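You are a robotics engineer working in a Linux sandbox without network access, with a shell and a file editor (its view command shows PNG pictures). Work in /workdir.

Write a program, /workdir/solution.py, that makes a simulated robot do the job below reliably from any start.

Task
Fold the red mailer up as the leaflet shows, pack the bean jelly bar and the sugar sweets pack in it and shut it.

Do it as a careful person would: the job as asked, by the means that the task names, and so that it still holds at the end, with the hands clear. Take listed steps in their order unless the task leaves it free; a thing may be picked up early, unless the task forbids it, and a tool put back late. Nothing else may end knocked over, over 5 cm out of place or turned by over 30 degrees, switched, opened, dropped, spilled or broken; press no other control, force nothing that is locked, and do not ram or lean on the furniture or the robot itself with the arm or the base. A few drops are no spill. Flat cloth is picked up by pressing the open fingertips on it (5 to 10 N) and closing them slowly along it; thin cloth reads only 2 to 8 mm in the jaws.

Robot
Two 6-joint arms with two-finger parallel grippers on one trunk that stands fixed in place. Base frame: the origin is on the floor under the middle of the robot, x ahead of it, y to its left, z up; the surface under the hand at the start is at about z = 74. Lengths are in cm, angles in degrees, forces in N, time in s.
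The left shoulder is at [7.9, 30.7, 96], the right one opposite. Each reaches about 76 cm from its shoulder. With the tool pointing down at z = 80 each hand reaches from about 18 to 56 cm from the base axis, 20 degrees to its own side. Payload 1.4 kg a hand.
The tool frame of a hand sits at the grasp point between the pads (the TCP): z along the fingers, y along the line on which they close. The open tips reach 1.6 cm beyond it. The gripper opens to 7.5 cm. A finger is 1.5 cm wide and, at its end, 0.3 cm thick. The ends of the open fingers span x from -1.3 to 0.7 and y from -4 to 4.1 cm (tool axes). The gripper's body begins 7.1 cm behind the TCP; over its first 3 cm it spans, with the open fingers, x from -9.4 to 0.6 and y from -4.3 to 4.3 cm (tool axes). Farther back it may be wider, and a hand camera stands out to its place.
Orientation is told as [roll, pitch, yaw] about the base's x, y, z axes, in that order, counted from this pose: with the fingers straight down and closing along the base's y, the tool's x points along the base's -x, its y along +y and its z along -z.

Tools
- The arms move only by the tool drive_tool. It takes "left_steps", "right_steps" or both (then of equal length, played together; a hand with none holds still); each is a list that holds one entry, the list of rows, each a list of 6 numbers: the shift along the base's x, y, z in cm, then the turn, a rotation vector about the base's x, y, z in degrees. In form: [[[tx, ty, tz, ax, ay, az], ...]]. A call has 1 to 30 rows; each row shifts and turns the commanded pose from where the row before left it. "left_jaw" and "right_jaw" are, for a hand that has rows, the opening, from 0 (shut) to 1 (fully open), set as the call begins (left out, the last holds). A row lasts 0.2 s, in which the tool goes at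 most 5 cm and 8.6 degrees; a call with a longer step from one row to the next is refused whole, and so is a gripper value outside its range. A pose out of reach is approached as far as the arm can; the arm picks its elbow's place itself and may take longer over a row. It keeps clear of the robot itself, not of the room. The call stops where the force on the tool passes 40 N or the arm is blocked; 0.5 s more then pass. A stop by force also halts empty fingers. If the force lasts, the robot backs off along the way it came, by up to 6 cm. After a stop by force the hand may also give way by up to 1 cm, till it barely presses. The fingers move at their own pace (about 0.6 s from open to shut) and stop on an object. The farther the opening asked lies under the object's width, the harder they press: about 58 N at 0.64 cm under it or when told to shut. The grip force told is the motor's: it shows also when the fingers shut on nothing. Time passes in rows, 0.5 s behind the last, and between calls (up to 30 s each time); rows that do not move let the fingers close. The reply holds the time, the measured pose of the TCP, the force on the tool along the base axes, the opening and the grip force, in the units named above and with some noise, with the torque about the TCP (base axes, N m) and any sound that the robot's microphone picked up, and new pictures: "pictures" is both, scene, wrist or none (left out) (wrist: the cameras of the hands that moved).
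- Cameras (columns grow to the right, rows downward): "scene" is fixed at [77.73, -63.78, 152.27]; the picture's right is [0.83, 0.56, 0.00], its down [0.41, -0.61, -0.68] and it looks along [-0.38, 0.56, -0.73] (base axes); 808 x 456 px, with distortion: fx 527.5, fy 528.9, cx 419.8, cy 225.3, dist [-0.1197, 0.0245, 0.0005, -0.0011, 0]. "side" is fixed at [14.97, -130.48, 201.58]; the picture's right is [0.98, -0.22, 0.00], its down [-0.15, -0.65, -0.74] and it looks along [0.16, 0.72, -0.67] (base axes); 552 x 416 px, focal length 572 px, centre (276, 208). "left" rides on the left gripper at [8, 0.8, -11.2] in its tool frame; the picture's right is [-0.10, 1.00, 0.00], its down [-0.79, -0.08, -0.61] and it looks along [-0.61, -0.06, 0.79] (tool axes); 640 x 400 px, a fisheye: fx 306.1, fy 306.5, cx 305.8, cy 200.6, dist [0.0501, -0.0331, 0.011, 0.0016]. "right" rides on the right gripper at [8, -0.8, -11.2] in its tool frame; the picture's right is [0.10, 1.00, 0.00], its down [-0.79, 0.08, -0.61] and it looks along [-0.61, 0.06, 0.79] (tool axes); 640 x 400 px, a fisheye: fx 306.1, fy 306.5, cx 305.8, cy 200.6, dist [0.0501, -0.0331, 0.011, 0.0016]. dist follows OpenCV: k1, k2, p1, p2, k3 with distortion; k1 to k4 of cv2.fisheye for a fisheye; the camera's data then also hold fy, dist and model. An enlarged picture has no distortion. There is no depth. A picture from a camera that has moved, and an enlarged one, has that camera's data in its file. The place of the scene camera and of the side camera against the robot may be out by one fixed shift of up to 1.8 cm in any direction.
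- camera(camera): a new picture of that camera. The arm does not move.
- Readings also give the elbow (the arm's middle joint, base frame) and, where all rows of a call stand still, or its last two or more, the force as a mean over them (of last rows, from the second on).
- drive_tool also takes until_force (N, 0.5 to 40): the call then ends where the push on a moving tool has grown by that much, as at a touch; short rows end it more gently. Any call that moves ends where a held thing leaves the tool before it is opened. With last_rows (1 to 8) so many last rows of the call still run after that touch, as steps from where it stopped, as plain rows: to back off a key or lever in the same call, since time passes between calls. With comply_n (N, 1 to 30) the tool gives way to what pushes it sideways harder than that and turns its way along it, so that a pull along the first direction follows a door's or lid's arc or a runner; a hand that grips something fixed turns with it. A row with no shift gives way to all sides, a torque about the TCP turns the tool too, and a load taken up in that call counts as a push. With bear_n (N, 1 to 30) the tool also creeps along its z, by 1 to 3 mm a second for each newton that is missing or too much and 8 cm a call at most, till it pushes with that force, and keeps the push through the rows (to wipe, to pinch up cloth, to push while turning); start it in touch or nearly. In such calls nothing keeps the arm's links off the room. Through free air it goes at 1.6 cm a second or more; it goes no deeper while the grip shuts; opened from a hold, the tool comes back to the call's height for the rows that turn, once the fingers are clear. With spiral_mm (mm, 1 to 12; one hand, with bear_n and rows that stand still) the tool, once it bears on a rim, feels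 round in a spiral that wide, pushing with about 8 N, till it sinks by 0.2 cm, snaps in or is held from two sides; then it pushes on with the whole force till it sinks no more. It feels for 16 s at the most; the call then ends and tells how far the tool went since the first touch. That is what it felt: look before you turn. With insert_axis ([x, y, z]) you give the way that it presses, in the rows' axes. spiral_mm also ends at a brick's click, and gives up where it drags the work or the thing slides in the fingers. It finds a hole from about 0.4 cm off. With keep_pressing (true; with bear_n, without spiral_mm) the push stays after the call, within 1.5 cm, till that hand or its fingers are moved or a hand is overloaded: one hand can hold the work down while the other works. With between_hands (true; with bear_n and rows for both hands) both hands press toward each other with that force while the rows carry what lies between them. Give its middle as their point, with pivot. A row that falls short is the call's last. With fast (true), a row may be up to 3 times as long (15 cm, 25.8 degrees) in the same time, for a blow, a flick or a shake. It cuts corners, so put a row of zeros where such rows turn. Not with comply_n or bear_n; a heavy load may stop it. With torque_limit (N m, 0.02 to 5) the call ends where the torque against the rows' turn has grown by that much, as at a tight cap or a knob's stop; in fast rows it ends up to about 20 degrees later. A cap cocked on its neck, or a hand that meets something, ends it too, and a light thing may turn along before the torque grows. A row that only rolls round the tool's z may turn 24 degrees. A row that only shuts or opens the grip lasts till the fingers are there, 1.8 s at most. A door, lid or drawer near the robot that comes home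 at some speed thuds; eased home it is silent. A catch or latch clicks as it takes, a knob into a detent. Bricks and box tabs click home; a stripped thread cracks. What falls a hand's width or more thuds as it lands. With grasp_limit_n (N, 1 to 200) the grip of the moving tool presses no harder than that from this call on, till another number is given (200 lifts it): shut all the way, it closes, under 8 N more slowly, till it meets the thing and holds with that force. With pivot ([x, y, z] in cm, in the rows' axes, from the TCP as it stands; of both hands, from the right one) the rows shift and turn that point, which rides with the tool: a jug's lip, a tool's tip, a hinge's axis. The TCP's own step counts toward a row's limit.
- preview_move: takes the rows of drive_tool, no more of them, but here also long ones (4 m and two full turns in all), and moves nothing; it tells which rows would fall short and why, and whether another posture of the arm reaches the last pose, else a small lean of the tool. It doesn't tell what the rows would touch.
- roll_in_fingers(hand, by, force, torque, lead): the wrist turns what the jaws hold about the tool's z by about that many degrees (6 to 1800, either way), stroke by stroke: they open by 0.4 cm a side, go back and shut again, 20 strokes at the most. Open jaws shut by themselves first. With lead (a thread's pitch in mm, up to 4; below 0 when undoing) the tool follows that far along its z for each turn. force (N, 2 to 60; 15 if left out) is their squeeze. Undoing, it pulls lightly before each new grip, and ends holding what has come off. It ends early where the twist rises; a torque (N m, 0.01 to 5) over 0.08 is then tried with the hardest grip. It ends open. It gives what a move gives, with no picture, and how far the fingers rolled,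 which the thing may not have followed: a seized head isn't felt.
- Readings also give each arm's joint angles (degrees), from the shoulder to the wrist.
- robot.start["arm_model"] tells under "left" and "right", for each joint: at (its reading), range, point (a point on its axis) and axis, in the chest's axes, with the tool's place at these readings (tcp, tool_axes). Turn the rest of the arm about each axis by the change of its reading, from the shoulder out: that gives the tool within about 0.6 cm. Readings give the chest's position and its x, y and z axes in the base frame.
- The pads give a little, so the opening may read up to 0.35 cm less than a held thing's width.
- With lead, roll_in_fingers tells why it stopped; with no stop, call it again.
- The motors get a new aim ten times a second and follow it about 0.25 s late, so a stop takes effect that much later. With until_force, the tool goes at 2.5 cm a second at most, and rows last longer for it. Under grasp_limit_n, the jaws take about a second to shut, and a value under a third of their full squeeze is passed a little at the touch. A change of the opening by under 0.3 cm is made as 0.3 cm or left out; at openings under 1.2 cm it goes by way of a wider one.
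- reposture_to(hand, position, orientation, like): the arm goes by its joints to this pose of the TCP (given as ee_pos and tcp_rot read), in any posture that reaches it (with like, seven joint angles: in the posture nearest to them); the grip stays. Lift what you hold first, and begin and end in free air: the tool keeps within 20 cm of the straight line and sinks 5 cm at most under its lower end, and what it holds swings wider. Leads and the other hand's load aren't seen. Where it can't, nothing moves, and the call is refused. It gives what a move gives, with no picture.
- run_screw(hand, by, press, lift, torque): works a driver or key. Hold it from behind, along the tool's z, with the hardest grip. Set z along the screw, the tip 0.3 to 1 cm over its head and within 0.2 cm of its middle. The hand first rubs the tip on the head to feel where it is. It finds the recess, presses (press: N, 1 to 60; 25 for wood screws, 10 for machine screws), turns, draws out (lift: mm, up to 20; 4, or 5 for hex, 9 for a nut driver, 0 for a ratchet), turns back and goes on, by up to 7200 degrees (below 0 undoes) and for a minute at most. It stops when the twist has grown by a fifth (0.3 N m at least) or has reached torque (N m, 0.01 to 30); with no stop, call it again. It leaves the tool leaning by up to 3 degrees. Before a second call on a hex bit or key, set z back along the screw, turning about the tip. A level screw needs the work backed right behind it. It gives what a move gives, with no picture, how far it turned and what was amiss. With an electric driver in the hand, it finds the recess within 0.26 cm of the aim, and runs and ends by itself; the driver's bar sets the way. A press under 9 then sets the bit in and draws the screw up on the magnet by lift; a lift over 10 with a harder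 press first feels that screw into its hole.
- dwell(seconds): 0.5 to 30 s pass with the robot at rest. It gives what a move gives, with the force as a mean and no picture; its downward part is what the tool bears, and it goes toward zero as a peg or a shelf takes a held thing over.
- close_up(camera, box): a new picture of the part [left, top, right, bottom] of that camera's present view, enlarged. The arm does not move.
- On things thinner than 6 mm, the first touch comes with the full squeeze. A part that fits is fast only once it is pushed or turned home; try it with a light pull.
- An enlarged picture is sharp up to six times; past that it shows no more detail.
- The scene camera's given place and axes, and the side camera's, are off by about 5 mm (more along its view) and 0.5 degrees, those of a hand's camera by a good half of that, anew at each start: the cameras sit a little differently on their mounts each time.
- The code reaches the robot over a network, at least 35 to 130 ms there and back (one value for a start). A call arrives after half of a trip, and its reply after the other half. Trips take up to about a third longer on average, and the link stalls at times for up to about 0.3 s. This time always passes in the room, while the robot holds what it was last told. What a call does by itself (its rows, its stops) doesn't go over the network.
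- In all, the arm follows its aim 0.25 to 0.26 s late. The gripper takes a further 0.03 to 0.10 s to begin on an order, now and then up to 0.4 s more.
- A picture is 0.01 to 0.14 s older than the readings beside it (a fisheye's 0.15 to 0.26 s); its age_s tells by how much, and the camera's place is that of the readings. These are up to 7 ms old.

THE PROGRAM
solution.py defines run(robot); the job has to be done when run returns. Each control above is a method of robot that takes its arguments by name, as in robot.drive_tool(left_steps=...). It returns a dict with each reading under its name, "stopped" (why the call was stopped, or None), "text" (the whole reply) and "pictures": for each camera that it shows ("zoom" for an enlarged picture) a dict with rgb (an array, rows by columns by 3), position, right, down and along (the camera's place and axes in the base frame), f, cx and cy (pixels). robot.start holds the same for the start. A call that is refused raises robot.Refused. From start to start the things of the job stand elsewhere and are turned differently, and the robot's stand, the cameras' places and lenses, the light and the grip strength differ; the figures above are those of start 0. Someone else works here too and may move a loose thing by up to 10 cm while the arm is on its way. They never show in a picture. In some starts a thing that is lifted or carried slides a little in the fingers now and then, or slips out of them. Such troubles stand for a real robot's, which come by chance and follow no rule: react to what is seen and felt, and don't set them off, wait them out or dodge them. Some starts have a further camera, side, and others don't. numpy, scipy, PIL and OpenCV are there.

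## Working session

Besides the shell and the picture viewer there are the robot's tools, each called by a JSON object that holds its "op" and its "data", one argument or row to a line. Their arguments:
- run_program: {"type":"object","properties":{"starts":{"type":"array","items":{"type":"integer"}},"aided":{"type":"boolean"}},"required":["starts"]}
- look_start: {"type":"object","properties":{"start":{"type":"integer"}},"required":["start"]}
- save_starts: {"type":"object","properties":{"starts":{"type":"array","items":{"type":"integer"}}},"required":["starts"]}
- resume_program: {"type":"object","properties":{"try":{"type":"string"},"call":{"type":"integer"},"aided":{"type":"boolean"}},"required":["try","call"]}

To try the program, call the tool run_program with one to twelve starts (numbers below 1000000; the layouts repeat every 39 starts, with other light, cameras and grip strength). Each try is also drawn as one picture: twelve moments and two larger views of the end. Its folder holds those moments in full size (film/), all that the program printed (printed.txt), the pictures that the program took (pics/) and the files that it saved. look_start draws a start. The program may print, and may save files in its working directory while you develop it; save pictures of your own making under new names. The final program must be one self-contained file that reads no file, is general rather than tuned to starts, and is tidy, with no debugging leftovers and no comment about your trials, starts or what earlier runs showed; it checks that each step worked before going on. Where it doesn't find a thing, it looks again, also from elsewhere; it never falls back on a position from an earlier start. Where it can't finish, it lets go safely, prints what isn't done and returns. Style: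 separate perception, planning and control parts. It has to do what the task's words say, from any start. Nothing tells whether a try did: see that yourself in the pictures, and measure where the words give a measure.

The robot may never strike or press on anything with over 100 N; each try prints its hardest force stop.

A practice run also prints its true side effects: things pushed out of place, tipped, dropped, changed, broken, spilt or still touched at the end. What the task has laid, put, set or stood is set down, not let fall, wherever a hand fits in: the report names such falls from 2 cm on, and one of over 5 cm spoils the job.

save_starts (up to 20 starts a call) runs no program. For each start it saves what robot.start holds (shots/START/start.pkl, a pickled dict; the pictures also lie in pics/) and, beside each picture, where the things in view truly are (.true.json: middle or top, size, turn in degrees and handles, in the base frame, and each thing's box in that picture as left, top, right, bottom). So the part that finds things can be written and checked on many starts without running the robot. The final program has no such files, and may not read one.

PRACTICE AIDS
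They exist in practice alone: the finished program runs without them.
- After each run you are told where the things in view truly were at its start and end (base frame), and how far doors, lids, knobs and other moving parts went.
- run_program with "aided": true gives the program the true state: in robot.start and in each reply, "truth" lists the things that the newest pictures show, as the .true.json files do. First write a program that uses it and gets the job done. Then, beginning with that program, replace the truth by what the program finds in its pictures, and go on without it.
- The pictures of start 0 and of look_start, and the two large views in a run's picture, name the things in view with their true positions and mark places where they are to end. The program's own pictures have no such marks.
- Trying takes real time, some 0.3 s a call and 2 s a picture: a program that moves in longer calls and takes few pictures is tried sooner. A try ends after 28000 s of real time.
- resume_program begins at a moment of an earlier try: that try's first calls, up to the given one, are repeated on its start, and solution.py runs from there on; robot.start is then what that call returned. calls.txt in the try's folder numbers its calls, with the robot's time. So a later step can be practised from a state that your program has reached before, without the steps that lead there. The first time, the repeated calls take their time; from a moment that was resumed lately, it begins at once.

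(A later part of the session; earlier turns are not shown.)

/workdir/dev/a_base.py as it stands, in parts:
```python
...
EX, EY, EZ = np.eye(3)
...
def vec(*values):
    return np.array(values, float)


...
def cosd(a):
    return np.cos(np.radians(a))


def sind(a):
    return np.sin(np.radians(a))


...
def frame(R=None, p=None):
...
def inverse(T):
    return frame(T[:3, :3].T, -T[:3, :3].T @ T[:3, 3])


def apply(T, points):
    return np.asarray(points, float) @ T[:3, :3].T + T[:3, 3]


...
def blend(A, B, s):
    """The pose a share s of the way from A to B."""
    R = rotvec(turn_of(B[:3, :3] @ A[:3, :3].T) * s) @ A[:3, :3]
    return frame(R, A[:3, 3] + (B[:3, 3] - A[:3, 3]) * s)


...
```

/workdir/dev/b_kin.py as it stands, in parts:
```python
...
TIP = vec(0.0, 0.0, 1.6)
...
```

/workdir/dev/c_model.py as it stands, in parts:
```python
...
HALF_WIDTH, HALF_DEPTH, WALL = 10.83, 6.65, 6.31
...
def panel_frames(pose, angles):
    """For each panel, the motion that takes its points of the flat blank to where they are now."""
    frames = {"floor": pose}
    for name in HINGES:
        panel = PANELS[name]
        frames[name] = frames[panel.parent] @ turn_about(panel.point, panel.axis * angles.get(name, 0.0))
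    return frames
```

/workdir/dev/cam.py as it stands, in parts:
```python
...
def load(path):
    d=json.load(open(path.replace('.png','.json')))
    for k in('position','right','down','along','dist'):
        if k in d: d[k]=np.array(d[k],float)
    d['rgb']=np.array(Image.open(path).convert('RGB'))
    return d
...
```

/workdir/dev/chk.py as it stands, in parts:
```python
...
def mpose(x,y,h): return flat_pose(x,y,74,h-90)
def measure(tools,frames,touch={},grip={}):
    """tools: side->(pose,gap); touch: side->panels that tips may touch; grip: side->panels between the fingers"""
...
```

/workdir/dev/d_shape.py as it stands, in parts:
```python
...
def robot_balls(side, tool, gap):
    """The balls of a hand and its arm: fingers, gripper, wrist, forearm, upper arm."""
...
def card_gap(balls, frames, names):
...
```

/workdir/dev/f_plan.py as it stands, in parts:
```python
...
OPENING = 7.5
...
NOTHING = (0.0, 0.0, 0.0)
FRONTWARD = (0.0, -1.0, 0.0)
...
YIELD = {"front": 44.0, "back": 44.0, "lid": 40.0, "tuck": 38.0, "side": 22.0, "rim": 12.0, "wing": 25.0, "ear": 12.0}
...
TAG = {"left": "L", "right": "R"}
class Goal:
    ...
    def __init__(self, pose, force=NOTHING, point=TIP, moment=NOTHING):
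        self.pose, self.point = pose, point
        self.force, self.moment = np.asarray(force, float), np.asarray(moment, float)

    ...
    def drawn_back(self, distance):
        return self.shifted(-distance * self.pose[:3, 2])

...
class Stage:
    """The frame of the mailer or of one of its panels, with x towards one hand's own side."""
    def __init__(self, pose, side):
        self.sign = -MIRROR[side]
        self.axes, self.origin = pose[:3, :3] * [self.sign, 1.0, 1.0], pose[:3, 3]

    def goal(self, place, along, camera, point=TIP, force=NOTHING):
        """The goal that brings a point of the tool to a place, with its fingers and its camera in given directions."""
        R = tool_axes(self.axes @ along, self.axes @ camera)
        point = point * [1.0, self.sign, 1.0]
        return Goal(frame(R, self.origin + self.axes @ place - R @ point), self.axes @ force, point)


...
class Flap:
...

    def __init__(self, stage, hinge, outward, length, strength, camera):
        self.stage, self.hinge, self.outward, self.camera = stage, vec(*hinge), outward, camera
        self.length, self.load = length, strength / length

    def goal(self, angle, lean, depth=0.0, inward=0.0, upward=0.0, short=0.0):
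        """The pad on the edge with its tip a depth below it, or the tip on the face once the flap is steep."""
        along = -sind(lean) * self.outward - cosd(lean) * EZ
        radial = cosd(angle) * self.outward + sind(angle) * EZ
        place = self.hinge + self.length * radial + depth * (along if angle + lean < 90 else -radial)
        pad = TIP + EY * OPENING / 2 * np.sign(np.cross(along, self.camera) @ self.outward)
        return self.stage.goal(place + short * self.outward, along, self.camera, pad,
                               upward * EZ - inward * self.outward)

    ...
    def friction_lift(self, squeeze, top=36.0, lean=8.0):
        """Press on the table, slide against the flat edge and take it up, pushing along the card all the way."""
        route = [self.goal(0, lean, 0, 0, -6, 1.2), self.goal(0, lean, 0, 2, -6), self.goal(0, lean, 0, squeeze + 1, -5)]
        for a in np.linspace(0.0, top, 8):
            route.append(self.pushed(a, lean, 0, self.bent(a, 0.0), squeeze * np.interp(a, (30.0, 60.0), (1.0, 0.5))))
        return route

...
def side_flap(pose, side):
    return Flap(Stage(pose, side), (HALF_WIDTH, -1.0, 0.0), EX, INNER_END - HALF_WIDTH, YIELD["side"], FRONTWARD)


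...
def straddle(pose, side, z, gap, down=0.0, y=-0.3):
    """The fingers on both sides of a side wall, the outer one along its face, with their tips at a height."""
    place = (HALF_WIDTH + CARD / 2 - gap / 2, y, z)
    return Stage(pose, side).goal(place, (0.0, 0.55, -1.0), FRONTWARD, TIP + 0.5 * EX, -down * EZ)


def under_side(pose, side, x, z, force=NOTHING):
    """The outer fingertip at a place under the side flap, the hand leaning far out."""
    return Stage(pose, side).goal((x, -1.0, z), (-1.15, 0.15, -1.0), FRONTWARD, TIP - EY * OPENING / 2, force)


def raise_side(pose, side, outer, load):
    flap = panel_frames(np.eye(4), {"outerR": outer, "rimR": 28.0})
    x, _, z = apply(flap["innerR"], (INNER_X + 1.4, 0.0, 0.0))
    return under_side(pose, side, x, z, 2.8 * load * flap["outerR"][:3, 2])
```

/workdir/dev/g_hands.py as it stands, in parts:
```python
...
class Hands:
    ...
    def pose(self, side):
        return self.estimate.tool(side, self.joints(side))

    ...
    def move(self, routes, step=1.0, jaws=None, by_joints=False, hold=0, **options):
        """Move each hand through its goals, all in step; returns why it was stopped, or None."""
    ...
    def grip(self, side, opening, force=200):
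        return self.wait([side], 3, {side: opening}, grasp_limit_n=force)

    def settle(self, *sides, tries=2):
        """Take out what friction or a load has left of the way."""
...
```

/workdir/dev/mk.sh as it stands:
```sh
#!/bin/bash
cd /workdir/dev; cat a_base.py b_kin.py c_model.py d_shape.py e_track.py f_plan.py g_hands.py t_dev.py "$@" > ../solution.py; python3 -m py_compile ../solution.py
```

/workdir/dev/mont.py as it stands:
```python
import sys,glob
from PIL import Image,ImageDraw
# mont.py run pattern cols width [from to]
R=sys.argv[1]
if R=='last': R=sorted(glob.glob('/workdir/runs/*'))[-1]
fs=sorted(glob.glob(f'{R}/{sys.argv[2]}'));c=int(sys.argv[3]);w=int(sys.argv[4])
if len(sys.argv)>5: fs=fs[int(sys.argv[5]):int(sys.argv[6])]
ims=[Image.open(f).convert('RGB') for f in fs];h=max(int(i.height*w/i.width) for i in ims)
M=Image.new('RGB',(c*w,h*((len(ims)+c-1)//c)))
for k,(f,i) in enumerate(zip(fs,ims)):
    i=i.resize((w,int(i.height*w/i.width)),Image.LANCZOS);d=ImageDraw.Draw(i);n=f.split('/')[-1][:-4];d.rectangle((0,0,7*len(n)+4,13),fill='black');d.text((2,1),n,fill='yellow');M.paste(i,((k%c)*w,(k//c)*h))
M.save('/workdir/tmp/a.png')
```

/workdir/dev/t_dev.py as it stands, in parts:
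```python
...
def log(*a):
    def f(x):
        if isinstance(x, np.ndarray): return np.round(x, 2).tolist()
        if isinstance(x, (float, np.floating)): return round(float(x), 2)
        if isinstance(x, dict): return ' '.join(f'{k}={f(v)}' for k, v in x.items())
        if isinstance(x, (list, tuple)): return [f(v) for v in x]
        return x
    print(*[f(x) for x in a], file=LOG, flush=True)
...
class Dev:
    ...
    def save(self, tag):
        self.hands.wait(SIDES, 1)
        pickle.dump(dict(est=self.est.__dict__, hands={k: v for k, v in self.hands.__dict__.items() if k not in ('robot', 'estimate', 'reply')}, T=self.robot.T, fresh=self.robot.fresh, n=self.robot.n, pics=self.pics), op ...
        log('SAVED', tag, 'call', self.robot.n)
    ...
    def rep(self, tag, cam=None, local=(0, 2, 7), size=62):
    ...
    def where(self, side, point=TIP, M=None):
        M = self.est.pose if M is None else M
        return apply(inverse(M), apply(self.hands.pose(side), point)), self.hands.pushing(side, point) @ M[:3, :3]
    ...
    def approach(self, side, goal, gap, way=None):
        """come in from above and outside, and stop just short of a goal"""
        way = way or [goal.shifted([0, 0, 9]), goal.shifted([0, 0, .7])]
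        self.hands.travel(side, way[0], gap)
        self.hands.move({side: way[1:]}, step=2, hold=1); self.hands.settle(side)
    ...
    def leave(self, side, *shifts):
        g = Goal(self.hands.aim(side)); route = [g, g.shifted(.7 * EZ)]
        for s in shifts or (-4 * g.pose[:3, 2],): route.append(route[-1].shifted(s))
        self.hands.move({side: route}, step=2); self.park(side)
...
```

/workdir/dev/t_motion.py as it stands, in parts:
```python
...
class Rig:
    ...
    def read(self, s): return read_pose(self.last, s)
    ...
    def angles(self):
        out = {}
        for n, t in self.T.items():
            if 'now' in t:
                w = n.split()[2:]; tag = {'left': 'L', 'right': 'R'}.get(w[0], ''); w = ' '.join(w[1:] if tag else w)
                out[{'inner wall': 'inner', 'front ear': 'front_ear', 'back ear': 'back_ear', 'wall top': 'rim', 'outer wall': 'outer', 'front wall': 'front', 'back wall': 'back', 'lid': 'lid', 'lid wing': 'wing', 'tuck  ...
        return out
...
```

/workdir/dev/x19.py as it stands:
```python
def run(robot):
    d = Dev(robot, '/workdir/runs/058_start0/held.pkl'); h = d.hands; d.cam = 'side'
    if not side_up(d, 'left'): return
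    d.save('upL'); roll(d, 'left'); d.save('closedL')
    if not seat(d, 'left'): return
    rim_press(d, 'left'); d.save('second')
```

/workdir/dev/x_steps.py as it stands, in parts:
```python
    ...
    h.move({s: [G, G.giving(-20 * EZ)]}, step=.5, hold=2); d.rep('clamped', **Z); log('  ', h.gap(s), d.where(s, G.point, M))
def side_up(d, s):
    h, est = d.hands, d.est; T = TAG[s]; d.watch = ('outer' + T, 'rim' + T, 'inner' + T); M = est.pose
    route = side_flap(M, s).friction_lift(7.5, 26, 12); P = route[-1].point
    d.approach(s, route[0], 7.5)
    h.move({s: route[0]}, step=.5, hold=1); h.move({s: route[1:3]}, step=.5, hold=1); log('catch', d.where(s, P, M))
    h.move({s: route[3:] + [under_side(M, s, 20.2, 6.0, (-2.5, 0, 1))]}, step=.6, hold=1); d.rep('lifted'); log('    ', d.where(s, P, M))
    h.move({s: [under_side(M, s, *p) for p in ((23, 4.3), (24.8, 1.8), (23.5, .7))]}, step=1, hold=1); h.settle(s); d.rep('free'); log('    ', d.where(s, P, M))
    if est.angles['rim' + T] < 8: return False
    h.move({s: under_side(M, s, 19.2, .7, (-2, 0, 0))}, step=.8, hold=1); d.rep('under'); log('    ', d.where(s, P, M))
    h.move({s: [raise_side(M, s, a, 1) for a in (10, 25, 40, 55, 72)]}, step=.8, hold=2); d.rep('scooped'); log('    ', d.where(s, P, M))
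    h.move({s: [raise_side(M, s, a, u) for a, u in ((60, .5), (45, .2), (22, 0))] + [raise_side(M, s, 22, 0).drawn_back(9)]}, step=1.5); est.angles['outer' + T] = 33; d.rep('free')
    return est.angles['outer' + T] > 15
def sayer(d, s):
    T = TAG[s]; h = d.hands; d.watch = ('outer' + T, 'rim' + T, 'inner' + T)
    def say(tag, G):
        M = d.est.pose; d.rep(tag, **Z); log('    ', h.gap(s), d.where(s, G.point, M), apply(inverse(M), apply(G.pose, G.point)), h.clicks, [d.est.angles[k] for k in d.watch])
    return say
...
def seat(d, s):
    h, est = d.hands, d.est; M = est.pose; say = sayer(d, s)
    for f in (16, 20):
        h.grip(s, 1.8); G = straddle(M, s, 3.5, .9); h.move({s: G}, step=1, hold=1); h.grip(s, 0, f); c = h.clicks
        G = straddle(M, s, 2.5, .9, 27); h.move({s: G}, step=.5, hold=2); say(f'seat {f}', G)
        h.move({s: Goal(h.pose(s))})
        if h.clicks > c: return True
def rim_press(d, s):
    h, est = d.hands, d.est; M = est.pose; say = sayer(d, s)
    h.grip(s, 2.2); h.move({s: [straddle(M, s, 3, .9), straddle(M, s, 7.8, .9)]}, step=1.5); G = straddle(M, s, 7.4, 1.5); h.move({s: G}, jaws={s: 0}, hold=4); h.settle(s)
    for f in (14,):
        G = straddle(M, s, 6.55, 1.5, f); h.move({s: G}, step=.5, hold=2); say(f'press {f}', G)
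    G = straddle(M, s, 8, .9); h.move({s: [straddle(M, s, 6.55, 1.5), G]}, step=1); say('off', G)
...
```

{"op": "resume_program", "data": {
  "try": "058_start0",
  "call": 338,
  "aided": true
}}

```text
start 0: the program ran to its end; ended at 736 s after 13 calls; force stops 0; side effects: gift is still touched; picture: runs/060_start0/film.png
truly, at the start (base frame, cm): red mailer middle [33.7, -12.4, 74.1], turned -80.0 degrees; bean jelly bar middle [48.9, 19.3, 74.9], turned 72.0 degrees; red mailer inside top [34.1, -12.3, 74.3], turned -80.0 degrees; sugar sweets pack middle [55.3, -33.0, 74.9], turned 94.0 degrees; red mailer right inner wall middle [37.3, -33.0, 74.1], turned to 0.0 degrees (shut 90.0, open 0.0); red mailer right front ear middle [26.5, -27.4, 74.1], turned to -0.0 degrees (shut 90.0, open 0.0); red mailer right wall top middle [36.7, -29.6, 74.1], turned to 0.0 degrees (shut 90.0, open 0.0); red mailer right outer wall middle [36.1, -26.2, 74.1], turned to 0.0 degrees (shut 90.0, open 0.0); red mailer left inner wall middle [30.0, 8.2, 74.1], turned to 0.0 degrees (shut 90.0, open 0.0); red mailer left wall top middle [30.6, 4.8, 74.1], turned to 0.0 degrees (shut 90.0, open 0.0); red mailer right back ear middle [45.5, -24.0, 74.1], turned to 0.0 degrees (shut 90.0, open 0.0); red mailer left outer wall middle [31.2, 1.4, 74.1], turned to 0.0 degrees (shut 90.0, open 0.0); red mailer left back ear middle [40.9, 2.5, 74.1], turned to 0.0 degrees (shut 90.0, open 0.0); red mailer front wall middle [24.0, -14.1, 74.1], turned to 0.0 degrees (shut 90.0, open 0.0)
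truly, at the end (base frame, cm): red mailer middle [40.7, -1.3, 74.1], turned -92.0 degrees; bean jelly bar middle [51.7, 27.9, 74.9], turned 86.0 degrees; red mailer inside top [41.1, -1.3, 74.3], turned -92.0 degrees; sugar sweets pack middle [55.3, -33.0, 74.9], turned 94.0 degrees; red mailer left inner wall middle [41.4, 19.7, 74.2], turned to -0.4 degrees (shut 90.0, open 0.0); red mailer right inner wall middle [40.4, -11.4, 77.3], turned to 87.8 degrees (shut 90.0, open 0.0); red mailer right outer wall middle [40.4, -12.1, 77.3], turned to 89.6 degrees (shut 90.0, open 0.0); red mailer front wall middle [34.0, -1.1, 77.3], turned to 87.8 degrees (shut 90.0, open 0.0); red mailer left wall top middle [41.3, 16.2, 74.2], turned to -0.3 degrees (shut 90.0, open 0.0); red mailer right wall top middle [40.4, -11.8, 80.4], turned to 91.5 degrees (shut 90.0, open 0.0); red mailer back wall middle [47.5, -1.5, 77.3], turned to 88.5 degrees (shut 90.0, open 0.0); red mailer left outer wall middle [41.2, 12.7, 74.2], turned to 0.4 degrees (shut 90.0, open 0.0); red mailer left front ear middle [37.2, 10.0, 77.3], turned to 77.0 degrees (shut 90.0, open 0.0); red mailer left back ear middle [44.9, 9.8, 77.2], turned to 75.8 degrees (shut 90.0, open 0.0); red mailer lid middle [46.8, -1.4, 86.9], turned to 8.4 degrees (shut 90.0, open 0.0); red mailer right lid wing middle [46.3, -13.5, 87.0], turned to 1.3 degrees (shut 90.0, open 0.0)
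truly, parts that move: red mailer right inner wall turns from 90 (shut) to 0 (open) degrees: 0 at the start, 0 to 87.8 on the way, 87.8 at the end; red mailer right front ear turns from 90 (shut) to 0 (open) degrees: -0 at the start, -0 to -0 on the way, -0 at the end; red mailer right wall top turns from 90 (shut) to 0 (open) degrees: 0 at the start, 0 to 91.6 on the way, 91.5 at the end; red mailer right outer wall turns from 90 (shut) to 0 (open) degrees: 0 at the start, 0 to 89.6 on the way, 89.6 at the end; red mailer left inner wall turns from 90 (shut) to 0 (open) degrees: 0 at the start, -0.4 to 0.1 on the way, -0.4 at the end; red mailer left wall top turns from 90 (shut) to 0 (open) degrees: 0 at the start, -0.3 to 0 on the way, -0.3 at the end; red mailer right back ear turns from 90 (shut) to 0 (open) degrees: 0 at the start, 0 to 0 on the way, 0 at the end; red mailer left outer wall turns from 90 (shut) to 0 (open) degrees: 0 at the start, 0 to 0.4 on the way, 0.4 at the end
```

```bash
cd /workdir; cat $(ls -d runs/* | tail -1)/log.txt | cut -c1-220; python3 dev/mont.py last 'pics/*zoom.png' 5 310
```

```text
catch [[-23.66, -0.79, -0.14], [8.28, -0.24, -10.44]]
[347] lifted: [40.7, -1.3, 74.0, -1.8, 0.0] front=87.8 back=88.5 lid=8.4 front_earR=89.6 back_earR=89.6 outerR=89.6 rimR=91.6 innerR=87.8 front_earL=77.0 back_earL=75.8
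     [[-19.08, -0.74, 6.75], [-0.13, 0.03, 0.14]]
[351] free: [40.7, -1.3, 74.0, -1.8, 0.0] 
     [[-23.47, -1.18, 0.48], [-0.46, 0.02, 0.79]]
```

```bash
cd /workdir; cat > tmp/p12.py <<'E'
exec(open('/workdir/dev/chk.py').read())
M=mpose(40,-.9,2.4); A=dict(front=87.8,back=87.6,lid=9.4,front_earR=90,back_earR=90,outerR=90,rimR=90,innerR=90,front_earL=77,back_earL=76)
F=panel_frames(M,A); s='left'
def gaps(T):
    b=robot_balls(s,T,7.5); return {n:round(card_gap(b,F,[n]),1) for n in ('wingL','lid','tuck','front_earL','back_earL')}
route=side_flap(M,s).friction_lift(7.5,26,12)
for g in route[2::2]: print(np.round(apply(inverse(M),apply(g.pose,g.point)),1),gaps(g.pose),gaps(frame(None,M[:3,0]*1.)@g.pose))
a=route[-1].pose;b=under_side(M,s,20.2,6.0).pose
for u in (0,.25,.5,.75,1): print(u,gaps(blend(a,b,u)))
print(np.round(M[:3,:3].T@route[-1].pose[:3,:3],2))
E
python3 tmp/p12.py
```

```text
[-24.  -1.   0.] {'wingL': 2.0, 'lid': 6.2, 'tuck': 8.7, 'front_earL': 4.1, 'back_earL': 4.1} {'wingL': 1.2, 'lid': 5.2, 'tuck': 7.7, 'front_earL': 3.1, 'back_earL': 3.1}
[-24.   -1.    0.9] {'wingL': 1.6, 'lid': 6.2, 'tuck': 7.9, 'front_earL': 4.0, 'back_earL': 4.1} {'wingL': 0.7, 'lid': 5.2, 'tuck': 7.7, 'front_earL': 3.0, 'back_earL': 3.1}
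[-23.8  -1.    2.5] {'wingL': 0.8, 'lid': 6.0, 'tuck': 6.5, 'front_earL': 3.8, 'back_earL': 3.9} {'wingL': 0.1, 'lid': 5.0, 'tuck': 6.2, 'front_earL': 2.8, 'back_earL': 2.9}
[-23.3  -1.    4.2] {'wingL': 0.5, 'lid': 5.5, 'tuck': 6.0, 'front_earL': 3.6, 'back_earL': 3.7} {'wingL': -0.1, 'lid': 4.5, 'tuck': 5.1, 'front_earL': 2.7, 'back_earL': 2.9}
[-22.7  -1.    5.8] {'wingL': 0.2, 'lid': 4.8, 'tuck': 5.3, 'front_earL': 3.8, 'back_earL': 4.0} {'wingL': 0.0, 'lid': 3.9, 'tuck': 4.3, 'front_earL': 3.0, 'back_earL': 3.5}
0 {'wingL': 0.2, 'lid': 4.8, 'tuck': 5.3, 'front_earL': 3.8, 'back_earL': 4.0}
0.25 {'wingL': 0.9, 'lid': 5.8, 'tuck': 6.3, 'front_earL': 4.4, 'back_earL': 4.8}
0.5 {'wingL': 1.8, 'lid': 6.9, 'tuck': 7.4, 'front_earL': 5.2, 'back_earL': 5.7}
0.75 {'wingL': 2.9, 'lid': 7.8, 'tuck': 8.2, 'front_earL': 6.1, 'back_earL': 6.6}
1 {'wingL': 4.0, 'lid': 8.3, 'tuck': 8.7, 'front_earL': 7.0, 'back_earL': 7.6}
[[-0.   -0.98  0.21]
 [-1.    0.   -0.  ]
 [ 0.   -0.21 -0.98]]
```

View /workdir/runs/060_start0/film.png

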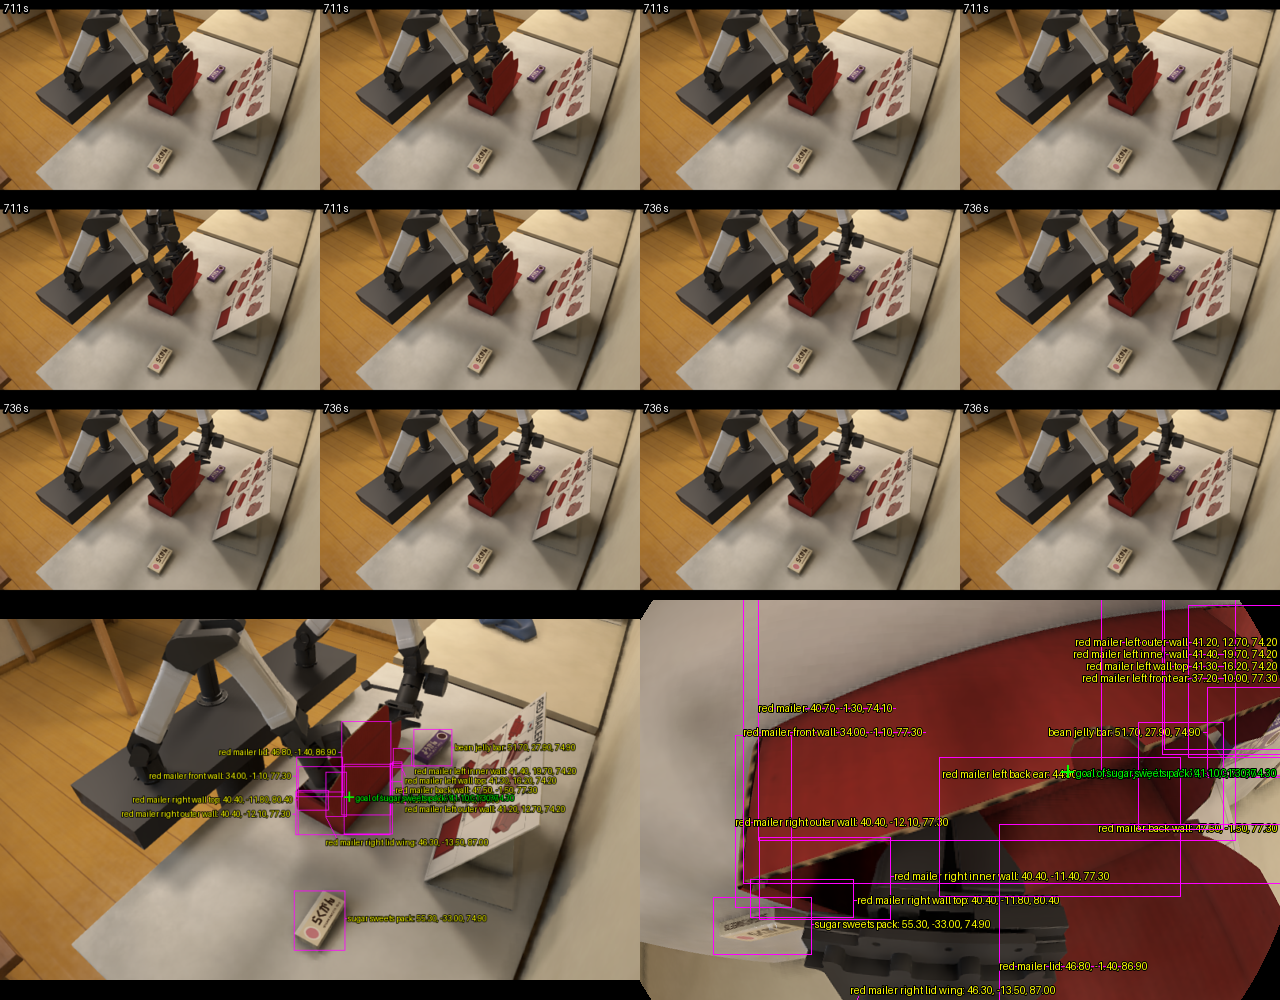

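```bash
cd /workdir/dev; python3 - <<'E'
s=open('f_plan.py').read()
s=s.replace("""    def __init__(self, stage, hinge, outward, length, strength, camera):
        self.stage, self.hinge, self.outward, self.camera = stage, vec(*hinge), outward, camera
        self.length, self.load = length, strength / length
""","""    def __init__(self, stage, hinge, outward, length, strength, camera, gap=OPENING):
        self.stage, self.hinge, self.outward, self.camera = stage, vec(*hinge), outward, camera
        self.length, self.load, self.gap = length, strength / length, gap
""")
s=s.replace("pad = TIP + EY * OPENING / 2 * np.sign","pad = TIP + EY * self.gap / 2 * np.sign")
s=s.replace("""INNER_END - HALF_WIDTH, YIELD["side"], FRONTWARD)""","""INNER_END - HALF_WIDTH, YIELD["side"], FRONTWARD, 3.6)""")
open('f_plan.py','w').write(s)
s=open('x_steps.py').read()
a=s.index('def side_up'); b=s.index('def sayer')
s=s[:a]+'''def side_up(d, s):
    h, est = d.hands, d.est; T = TAG[s]; d.watch = ('outer' + T, 'rim' + T, 'inner' + T); M = est.pose
    flap = side_flap(M, s); route = flap.friction_lift(7, 22, 13); P = route[-1].point
    d.approach(s, route[0], flap.gap)
    h.move({s: route[0]}, step=.5, hold=1); h.move({s: route[1:3]}, step=.5, hold=1); log('catch', d.where(s, P, M))
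    h.move({s: route[3:]}, step=.6, hold=1); d.rep('lifted'); log('    ', d.where(s, P, M))
    def tip(x, z, lean, f=NOTHING): return Stage(M, s).goal((x, -1, z), (-sind(lean), 0, -cosd(lean)), FRONTWARD, TIP - EY * flap.gap / 2, f)
    h.move({s: [tip(22, 5.6, 22, (-5, 0, 0)), tip(19.8, 6.2, 30, (-3.5, 0, 0))]}, step=.6, hold=1); d.rep('curled'); log('    ', d.where(s, P, M))
    h.move({s: [tip(23, 4.5, 30), tip(25.3, 2.5, 35)]}, step=1, hold=1); P = under_side(M, s, 0, 0).point
    h.move({s: [under_side(M, s, *p) for p in ((25.3, 1.5), (23.5, .7))]}, jaws={s: OPENING}, step=1.5, hold=1); h.settle(s); d.rep('free'); log('    ', d.where(s, P, M))
    if est.angles['rim' + T] < 8: return False
    h.move({s: under_side(M, s, 19.2, .7, (-2, 0, 0))}, step=.8, hold=1); d.rep('under'); log('    ', d.where(s, P, M))
    h.move({s: [raise_side(M, s, a, 1) for a in (10, 25, 40, 55, 72)]}, step=.8, hold=2); d.rep('scooped'); log('    ', d.where(s, P, M))
    h.move({s: [raise_side(M, s, a, u) for a, u in ((60, .5), (45, .2), (22, 0))] + [raise_side(M, s, 22, 0).drawn_back(9)]}, step=1.5); d.rep('free')
    return est.angles['outer' + T] > 15
'''+s[b:]
open('x_steps.py','w').write(s)
E
./mk.sh x_steps.py x19.py
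```

```text
(no output)
```

{"op": "resume_program", "data": {
  "try": "058_start0",
  "call": 338,
  "aided": true
}}

```text
start 0: the program ran to its end; ended at 802 s after 59 calls; force stops 0; side effects: gift is still touched; gift left side is still touched; gift left inner is still touched; gift flap is still touched; picture: runs/061_start0/film.png
truly, at the start (base frame, cm): red mailer middle [33.7, -12.4, 74.1], turned -80.0 degrees; bean jelly bar middle [48.9, 19.3, 74.9], turned 72.0 degrees; red mailer inside top [34.1, -12.3, 74.3], turned -80.0 degrees; sugar sweets pack middle [55.3, -33.0, 74.9], turned 94.0 degrees; red mailer right inner wall middle [37.3, -33.0, 74.1], turned to 0.0 degrees (shut 90.0, open 0.0); red mailer right front ear middle [26.5, -27.4, 74.1], turned to -0.0 degrees (shut 90.0, open 0.0); red mailer right wall top middle [36.7, -29.6, 74.1], turned to 0.0 degrees (shut 90.0, open 0.0); red mailer right outer wall middle [36.1, -26.2, 74.1], turned to 0.0 degrees (shut 90.0, open 0.0); red mailer left inner wall middle [30.0, 8.2, 74.1], turned to 0.0 degrees (shut 90.0, open 0.0); red mailer left wall top middle [30.6, 4.8, 74.1], turned to 0.0 degrees (shut 90.0, open 0.0); red mailer right back ear middle [45.5, -24.0, 74.1], turned to 0.0 degrees (shut 90.0, open 0.0); red mailer left outer wall middle [31.2, 1.4, 74.1], turned to 0.0 degrees (shut 90.0, open 0.0); red mailer left back ear middle [40.9, 2.5, 74.1], turned to 0.0 degrees (shut 90.0, open 0.0); red mailer front wall middle [24.0, -14.1, 74.1], turned to 0.0 degrees (shut 90.0, open 0.0)
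truly, at the end (base frame, cm): red mailer middle [41.0, -1.8, 74.1], turned -92.0 degrees; bean jelly bar middle [51.7, 27.9, 74.9], turned 86.0 degrees; red mailer inside top [41.4, -1.8, 74.3], turned -92.0 degrees; sugar sweets pack middle [55.3, -33.0, 74.9], turned 94.0 degrees; red mailer left wall top middle [41.3, 8.7, 80.5], turned to 81.6 degrees (shut 90.0, open 0.0); red mailer left inner wall middle [41.3, 8.4, 77.4], turned to 98.8 degrees (shut 90.0, open 0.0); red mailer left outer wall middle [41.3, 9.0, 77.3], turned to 90.1 degrees (shut 90.0, open 0.0); red mailer left front ear middle [37.6, 8.8, 77.2], turned to 89.7 degrees (shut 90.0, open 0.0); red mailer left back ear middle [45.0, 8.6, 77.2], turned to 89.7 degrees (shut 90.0, open 0.0); red mailer right inner wall middle [40.7, -11.9, 77.3], turned to 87.8 degrees (shut 90.0, open 0.0); red mailer right outer wall middle [40.7, -12.7, 77.3], turned to 89.6 degrees (shut 90.0, open 0.0); red mailer front wall middle [34.3, -1.6, 77.3], turned to 89.3 degrees (shut 90.0, open 0.0); red mailer right wall top middle [40.7, -12.3, 80.4], turned to 91.5 degrees (shut 90.0, open 0.0); red mailer back wall middle [47.7, -2.0, 77.3], turned to 89.2 degrees (shut 90.0, open 0.0); red mailer left lid wing middle [47.3, 10.1, 87.1], turned to 0.9 degrees (shut 90.0, open 0.0); red mailer lid middle [47.0, -2.0, 86.9], turned to 6.9 degrees (shut 90.0, open 0.0)
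truly, parts that move: red mailer right inner wall turns from 90 (shut) to 0 (open) degrees: 0 at the start, 0 to 87.8 on the way, 87.8 at the end; red mailer right front ear turns from 90 (shut) to 0 (open) degrees: -0 at the start, -0 to -0 on the way, -0 at the end; red mailer right wall top turns from 90 (shut) to 0 (open) degrees: 0 at the start, 0 to 91.6 on the way, 91.5 at the end; red mailer right outer wall turns from 90 (shut) to 0 (open) degrees: 0 at the start, 0 to 89.6 on the way, 89.6 at the end; red mailer left inner wall turns from 90 (shut) to 0 (open) degrees: 0 at the start, -1.5 to 108.1 on the way, 98.8 at the end; red mailer left wall top turns from 90 (shut) to 0 (open) degrees: 0 at the start, 0 to 99.4 on the way, 81.6 at the end; red mailer right back ear turns from 90 (shut) to 0 (open) degrees: 0 at the start, 0 to 0 on the way, 0 at the end; red mailer left outer wall turns from 90 (shut) to 0 (open) degrees: 0 at the start, 0 to 90.4 on the way, 90.1 at the end
```

```bash
cd /workdir; cat $(ls -d runs/* | tail -1)/log.txt | cut -c1-220; python3 dev/mont.py last 'pics/*zoom.png' 5 310
```

```text
catch [[-23.73, -0.67, -0.13], [8.33, -0.25, -9.2]]
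[346] lifted: [40.0, -0.9, 74.0, 2.3, 0.0] front=87.7 back=87.6 lid=9.0 front_earR=89.6 back_earR=89.6 outerR=89.6 rimR=91.6 innerR=87.7 front_earL=77.0 back_earL=75.8 outerL=9.8 rimL=14.8 innerL=14.1
     [[-22.31, -0.62, 5.1], [6.67, -0.15, -4.66]]
[348] curled: [40.0, -0.9, 74.0, 2.3, 0.0] outerL=0.0 innerL=-1.5
     [[-18.53, -0.25, 7.1], [2.82, -0.15, -5.0]]
[353] free: [40.0, -0.9, 74.0, 2.3, 0.0] 
     [[-23.42, -1.32, 0.32], [-1.16, -0.36, 1.52]]
[355] under: [40.0, -0.9, 74.0, 2.3, 0.0] outerL=6.1 rimL=22.1 innerL=3.7
     [[-18.92, -0.66, 0.83], [1.85, 0.43, -0.29]]
[357] scooped: [39.9, -0.9, 74.0, 2.4, 0.0] front_earL=88.1 back_earL=88.1 outerL=76.5
     [[-11.81, -0.68, 8.91], [2.79, 0.65, -1.65]]
[359] free: [40.0, -0.9, 74.0, 2.3, 0.0] front_earL=82.0 outerL=34.9 rimL=16.4 innerL=1.4
SAVED upL call 360
[366] raised: [40.9, -1.8, 74.0, -1.6, 0.0] front_earL=86.6 outerL=61.3 rimL=14.8
     7.4 [[-13.54, 1.5, 9.33], [18.26, 4.59, -7.52]] [-9.56, -1.0, 11.04] 1 [61.3, 14.8, 2.0]
[368] level: [41.0, -1.8, 74.0, -1.7, 0.0] front_earL=90.0 back_earL=90.0 outerL=90.4 rimL=74.3 innerL=7.7
     7.48 [[-9.24, -3.02, 6.7], [3.42, 2.66, -9.28]] [-8.47, -2.5, 7.21] 1 [90.4, 74.3, 7.7]
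[370] down: [41.0, -1.8, 74.0, -1.7, 0.0] rimL=99.4
     5.45 [[-9.17, -3.03, 6.0], [2.69, 3.27, -11.33]] [-8.43, -2.55, 6.16] 1 [90.4, 99.4, 7.6]
[372] backed: [40.9, -1.8, 74.0, -1.8, 0.0] innerL=13.2
     3.54 [[-8.82, -2.78, 5.73], [2.02, 3.21, -11.25]] [-8.6, -2.56, 5.44] 1 [90.1, 99.4, 13.2]
[374] deep 3.5: [40.9, -1.8, 74.0, -1.8, 0.0] innerL=41.1
     3.27 [[-9.55, -1.82, 3.37], [-0.65, 1.34, -5.99]] [-10.19, -1.98, 3.5] 1 [90.2, 99.3, 41.1]
[376] deep 1.5: [40.9, -1.8, 74.0, -1.8, 0.0] innerL=53.4
     3.27 [[-9.54, -1.55, 1.74], [-0.47, 1.17, -4.27]] [-10.19, -1.98, 1.5] 1 [90.1, 99.1, 53.4]
[378] deep 0.55: [40.9, -1.8, 74.0, -1.8, 0.0] innerL=56.8
     3.27 [[-9.53, -1.38, 1.08], [-0.02, 1.95, -4.45]] [-10.19, -1.98, 0.55] 1 [90.1, 99.0, 56.8]
[380] squeeze: [40.9, -1.8, 74.0, -1.8, 0.0] rimL=72.6 innerL=99.3
     1.81 [[-10.2, -1.34, 1.15], [-0.47, 1.24, -2.36]] [-10.83, -2.03, 0.55] 1 [90.0, 72.6, 99.3]
[382] centred: [40.9, -1.8, 74.0, -1.8, 0.0] innerL=108.1
     0.89 [[-10.68, -1.39, 1.12], [0.53, 3.21, -7.92]] [-11.38, -2.06, 0.55] 1 [89.9, 72.1, 108.1]
SAVED closedL call 383
  [386] heard: click, click
[389] seat 16: [41.0, -1.8, 74.0, -1.8, 0.0] rimL=80.7 innerL=99.6
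     0.89 [[-10.87, -1.03, 2.35], [0.44, 2.08, -31.07]] [-10.5, -0.3, 2.5] 2 [89.8, 80.7, 99.6]
[396] seat 20: [41.0, -1.8, 74.0, -1.7, 0.0] front=89.2 back=89.1 lid=7.0
     0.89 [[-10.85, -0.89, 2.27], [0.35, 1.6, -30.23]] [-10.5, -0.31, 2.5] 2 [89.9, 81.6, 98.8]
```

```bash
cd /workdir/dev; python3 - <<'E'
s=open('x_steps.py').read()
s=s.replace("""    for f in (16, 20):
        h.grip(s, 1.8); G = straddle(M, s, 3.5, .9); h.move({s: G}, step=1, hold=1); h.grip(s, 0, f); c = h.clicks
""","""    c = h.clicks
    for f in (16, 20):
        h.grip(s, 1.8); G = straddle(M, s, 3.5, .9); h.move({s: G}, step=1, hold=1); h.grip(s, 0, f)
""")
s=s.replace("tip(22, 5.6, 22, (-5, 0, 0)), tip(19.8, 6.2, 30, (-3.5, 0, 0))","tip(22, 5.2, 18, (-5.5, 0, -2.5)), tip(20.8, 5.8, 24, (-4.5, 0, -3))")
open('x_steps.py','w').write(s)
E
cat > x20.py <<'E'
def run(robot):
    d = Dev(robot, '/workdir/runs/061_start0/closedL.pkl'); h = d.hands; d.cam = 'side'; d.watch = ('front', 'back')
    d.leave('right', 12 * EZ); d.rep('left alone')
    if not seat(d, 'left'): return
    rim_press(d, 'left'); d.leave('left', 4 * EZ); d.watch = ('front', 'back', 'lid', 'wingL', 'wingR', 'tuck'); d.rep('tray'); d.rep('tray', 'scene'); d.save('tray')
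E
./mk.sh x_steps.py x20.py
```

```text
(no output)
```

{"op": "resume_program", "data": {
  "try": "061_start0",
  "call": 383,
  "aided": true
}}

```text
start 0: the program ran to its end; ended at 810 s after 27 calls; force stops 0; side effects: none; picture: runs/062_start0/film.png
truly, at the start (base frame, cm): red mailer middle [33.7, -12.4, 74.1], turned -80.0 degrees; bean jelly bar middle [48.9, 19.3, 74.9], turned 72.0 degrees; red mailer inside top [34.1, -12.3, 74.3], turned -80.0 degrees; sugar sweets pack middle [55.3, -33.0, 74.9], turned 94.0 degrees; red mailer right inner wall middle [37.3, -33.0, 74.1], turned to 0.0 degrees (shut 90.0, open 0.0); red mailer right front ear middle [26.5, -27.4, 74.1], turned to -0.0 degrees (shut 90.0, open 0.0); red mailer right wall top middle [36.7, -29.6, 74.1], turned to 0.0 degrees (shut 90.0, open 0.0); red mailer right outer wall middle [36.1, -26.2, 74.1], turned to 0.0 degrees (shut 90.0, open 0.0); red mailer left inner wall middle [30.0, 8.2, 74.1], turned to 0.0 degrees (shut 90.0, open 0.0); red mailer left wall top middle [30.6, 4.8, 74.1], turned to 0.0 degrees (shut 90.0, open 0.0); red mailer right back ear middle [45.5, -24.0, 74.1], turned to 0.0 degrees (shut 90.0, open 0.0); red mailer left outer wall middle [31.2, 1.4, 74.1], turned to 0.0 degrees (shut 90.0, open 0.0); red mailer left back ear middle [40.9, 2.5, 74.1], turned to 0.0 degrees (shut 90.0, open 0.0); red mailer front wall middle [24.0, -14.1, 74.1], turned to 0.0 degrees (shut 90.0, open 0.0)
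truly, at the end (base frame, cm): red mailer middle [41.5, -1.6, 74.1], turned -93.0 degrees; bean jelly bar middle [51.7, 27.9, 74.9], turned 86.0 degrees; red mailer inside top [41.9, -1.6, 74.3], turned -93.0 degrees; sugar sweets pack middle [55.3, -33.0, 74.9], turned 94.0 degrees; red mailer right lid wing middle [46.8, -13.9, 87.1], turned to 1.2 degrees (shut 90.0, open 0.0); red mailer right wall top middle [41.0, -12.1, 80.4], turned to 91.6 degrees (shut 90.0, open 0.0); red mailer right outer wall middle [41.0, -12.4, 77.3], turned to 89.6 degrees (shut 90.0, open 0.0); red mailer left lid wing middle [48.0, 10.2, 87.1], turned to 0.9 degrees (shut 90.0, open 0.0); red mailer right inner wall middle [41.0, -11.7, 77.3], turned to 87.8 degrees (shut 90.0, open 0.0); red mailer left wall top middle [42.1, 8.9, 80.5], turned to 88.2 degrees (shut 90.0, open 0.0); red mailer left outer wall middle [42.1, 9.2, 77.3], turned to 89.6 degrees (shut 90.0, open 0.0); red mailer left inner wall middle [42.0, 8.5, 77.4], turned to 91.2 degrees (shut 90.0, open 0.0); red mailer tuck flap middle [46.4, -1.8, 96.1], turned to 0.6 degrees (shut 90.0, open 0.0); red mailer lid middle [47.5, -1.9, 86.9], turned to 7.6 degrees (shut 90.0, open 0.0); red mailer front wall middle [34.9, -1.3, 77.3], turned to 89.2 degrees (shut 90.0, open 0.0); red mailer back wall middle [48.2, -1.9, 77.3], turned to 89.2 degrees (shut 90.0, open 0.0)
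truly, parts that move: red mailer right inner wall turns from 90 (shut) to 0 (open) degrees: 0 at the start, 0 to 87.8 on the way, 87.8 at the end; red mailer right front ear turns from 90 (shut) to 0 (open) degrees: -0 at the start, -0 to -0 on the way, -0 at the end; red mailer right wall top turns from 90 (shut) to 0 (open) degrees: 0 at the start, 0 to 91.6 on the way, 91.6 at the end; red mailer right outer wall turns from 90 (shut) to 0 (open) degrees: 0 at the start, 0 to 89.6 on the way, 89.6 at the end; red mailer left inner wall turns from 90 (shut) to 0 (open) degrees: 0 at the start, -1.5 to 108.1 on the way, 91.2 at the end; red mailer left wall top turns from 90 (shut) to 0 (open) degrees: 0 at the start, 0 to 99.4 on the way, 88.2 at the end; red mailer right back ear turns from 90 (shut) to 0 (open) degrees: 0 at the start, 0 to 0 on the way, 0 at the end; red mailer left outer wall turns from 90 (shut) to 0 (open) degrees: 0 at the start, 0 to 90.4 on the way, 89.6 at the end
```

```bash
cd /workdir; cat $(ls -d runs/* | tail -1)/log.txt | cut -c1-220; python3 dev/mont.py last 'pics/*zoom.png' 3 500
```

```text
[386] left alone: [41.3, -1.7, 74.0, -0.4, 0.0] front=87.7 back=87.7 lid=7.8 front_earR=89.6 back_earR=89.6 outerR=89.6 rimR=91.6 innerR=87.8 front_earL=89.6 back_earL=89.6 outerL=89.9 rimL=73.0 innerL=107.1
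  [390] heard: click, click
[392] seat 16: [41.2, -1.8, 74.0, -0.7, 0.0] rimL=80.6 innerL=99.7
     0.92 [[-10.76, -1.39, 0.33], [-2.05, -3.56, -17.59]] [-10.51, -0.3, 2.5] 2 [89.7, 80.6, 99.7]
[400] press 14: [41.3, -1.6, 74.0, -1.6, 0.0] front=89.2 back=89.2 rimL=88.1 innerL=91.2
     0.0 [[-10.58, -0.97, 6.22], [0.54, 2.16, -17.55]] [-10.2, -0.3, 6.55] 2 [90.0, 88.1, 91.2]
[402] off: [41.4, -1.7, 74.0, -1.8, 0.0] 
     0.0 [[-10.45, -0.36, 7.86], [0.27, 0.42, -1.2]] [-10.39, -0.58, 8.0] 2 [89.6, 88.2, 91.2]
[408] tray: [41.6, -1.6, 74.0, -2.8, 0.0] 
[409] tray: [41.6, -1.6, 74.0, -2.8, 0.0] 
SAVED tray call 410
```

View /workdir/tmp/a.png

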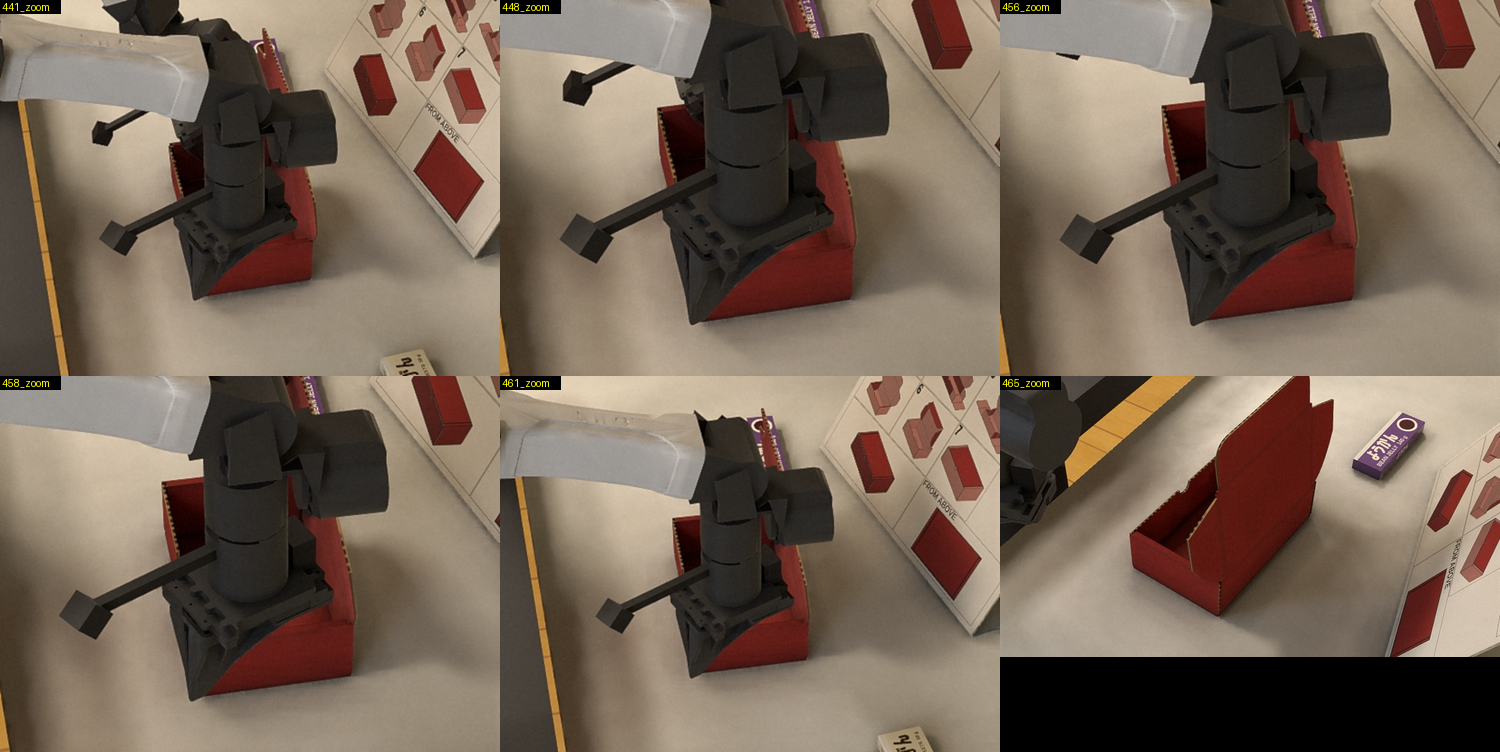

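```bash
cd /workdir; cat > tmp/p13.py <<'E'
exec(open('/workdir/dev/chk.py').read())
A=dict(front=89.2,back=89.2,lid=4,**{k+t:90 for k in ('front_ear','back_ear','outer','rim','inner') for t in 'LR'})
s='right'
for hd in (0,-20,-40):
  M=mpose(40,0,hd); F=panel_frames(M,A)
  for y0,gap,tl in ((3.3,5.0,(10,20,28)),(-1.4,5.8,(0,6))):
    for t in tl:
      row=[]
      for cam in (1,-1):
        for lx in (-.3,0,.3,.6):
          al=vec(-lx,np.tan(np.radians(t)),-1)
          G=Stage(M,s).goal((0,y0,1.0),al,cam*EX)
          m=measure({s:(G.pose,gap)},F,grip={s:('floor',)}); b=robot_balls(s,G.pose,gap)
          row.append('%4.1f/%4.1f%s'%(card_gap(b,F,['lid','tuck','wingR','wingL']),card_gap(b,F,['front','back','innerR','innerL']),'!' if m['rslack'][0]<.3 else ' '))
      print(hd,y0,t,*row)
E
python3 tmp/p13.py; python3 - <<'E'
import json,glob
for t in json.load(open(glob.glob('/workdir/shots/0/pics/*scene*.true.json')[0])):
    if 'bar' in t['name'] or 'pack' in t['name'] or 'inside' in t['name']: print(t)
E
```

```text
0 3.3 10 -1.8/-1.2! -1.9/ 0.1  -2.0/ 0.1  -2.2/-0.0  -2.0/ 0.1! -2.4/ 0.1! -2.9/-1.2! -3.3/-1.2!
0 3.3 20  0.4/-1.4   0.9/ 0.4   0.9/ 0.4   0.8/ 0.4   0.9/ 0.4!  0.9/ 0.4!  0.3/-1.4! -0.5/-1.1!
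0 3.3 28  1.3/-1.6   1.8/ 0.6   1.8/ 0.6   1.6/ 0.6   1.8/ 0.6!  1.8/ 0.6!  1.3/-1.6!  0.7/-0.9!
0 -1.4 0  0.4/-1.3! -0.2/ 0.6  -0.6/ 0.5  -0.7/ 0.2  -0.8/ 0.5! -0.8/ 0.6! -1.1/-1.3! -1.1/-1.2!
0 -1.4 6  2.1/-1.3   1.8/-0.2   1.5/-0.3   1.4/-0.6   1.6/-0.3!  1.2/-0.2!  0.8/-1.3!  0.5/-1.2!
-20 3.3 10 -0.6/-1.2! -0.4/ 0.1  -0.4/ 0.1  -0.6/-0.0  -0.8/ 0.1! -0.8/ 0.1! -1.3/-1.2! -1.7/-1.2!
-20 3.3 20  0.4/-1.4!  0.9/ 0.4   0.9/ 0.4   0.8/ 0.4   0.9/ 0.4!  0.9/ 0.4!  0.4/-1.4!  0.3/-1.1!
-20 3.3 28  1.3/-1.6   1.8/ 0.6   1.8/ 0.6   1.6/ 0.6   1.8/ 0.6!  1.8/ 0.6!  1.3/-1.6!  0.7/-0.9!
-20 -1.4 0  2.5/-1.3!  1.4/ 0.6   1.1/ 0.5   1.0/ 0.2   0.4/ 0.5!  0.9/ 0.6!  0.7/-1.3!  0.7/-1.2!
-20 -1.4 6  3.4/-1.3!  3.4/-0.2   3.3/-0.3   3.2/-0.6   2.7/-0.3!  3.0/-0.2!  2.6/-1.3!  2.4/-1.2!
-40 3.3 10 -0.6/-1.2! -0.4/ 0.1  -0.4/ 0.1  -0.4/-0.0  -0.4/ 0.1! -0.4/ 0.1! -0.6/-1.2! -0.5/-1.2!
-40 3.3 20  0.4/-1.4!  0.9/ 0.4   0.9/ 0.4   0.8/ 0.4   0.9/ 0.4!  0.9/ 0.4!  0.4/-1.4!  0.3/-1.1!
-40 3.3 28  1.3/-1.6!  1.8/ 0.6   1.8/ 0.6   1.6/ 0.6   1.8/ 0.6!  1.8/ 0.6!  1.3/-1.6!  0.7/-0.9!
-40 -1.4 0  2.8/-1.3!  2.7/ 0.6   2.6/ 0.5   2.5/ 0.2   2.3/ 0.5!  2.6/ 0.6!  2.7/-1.3!  2.8/-1.2!
-40 -1.4 6  3.4/-1.3!  3.4/-0.2   3.4/-0.3   3.4/-0.6   3.4/-0.3!  3.4/-0.2!  3.4/-1.3!  3.3/-1.2!Traceback (most recent call last):
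  File "<stdin>", line 3, in <module>
TypeError: string indices must be integers, not 'str'
```

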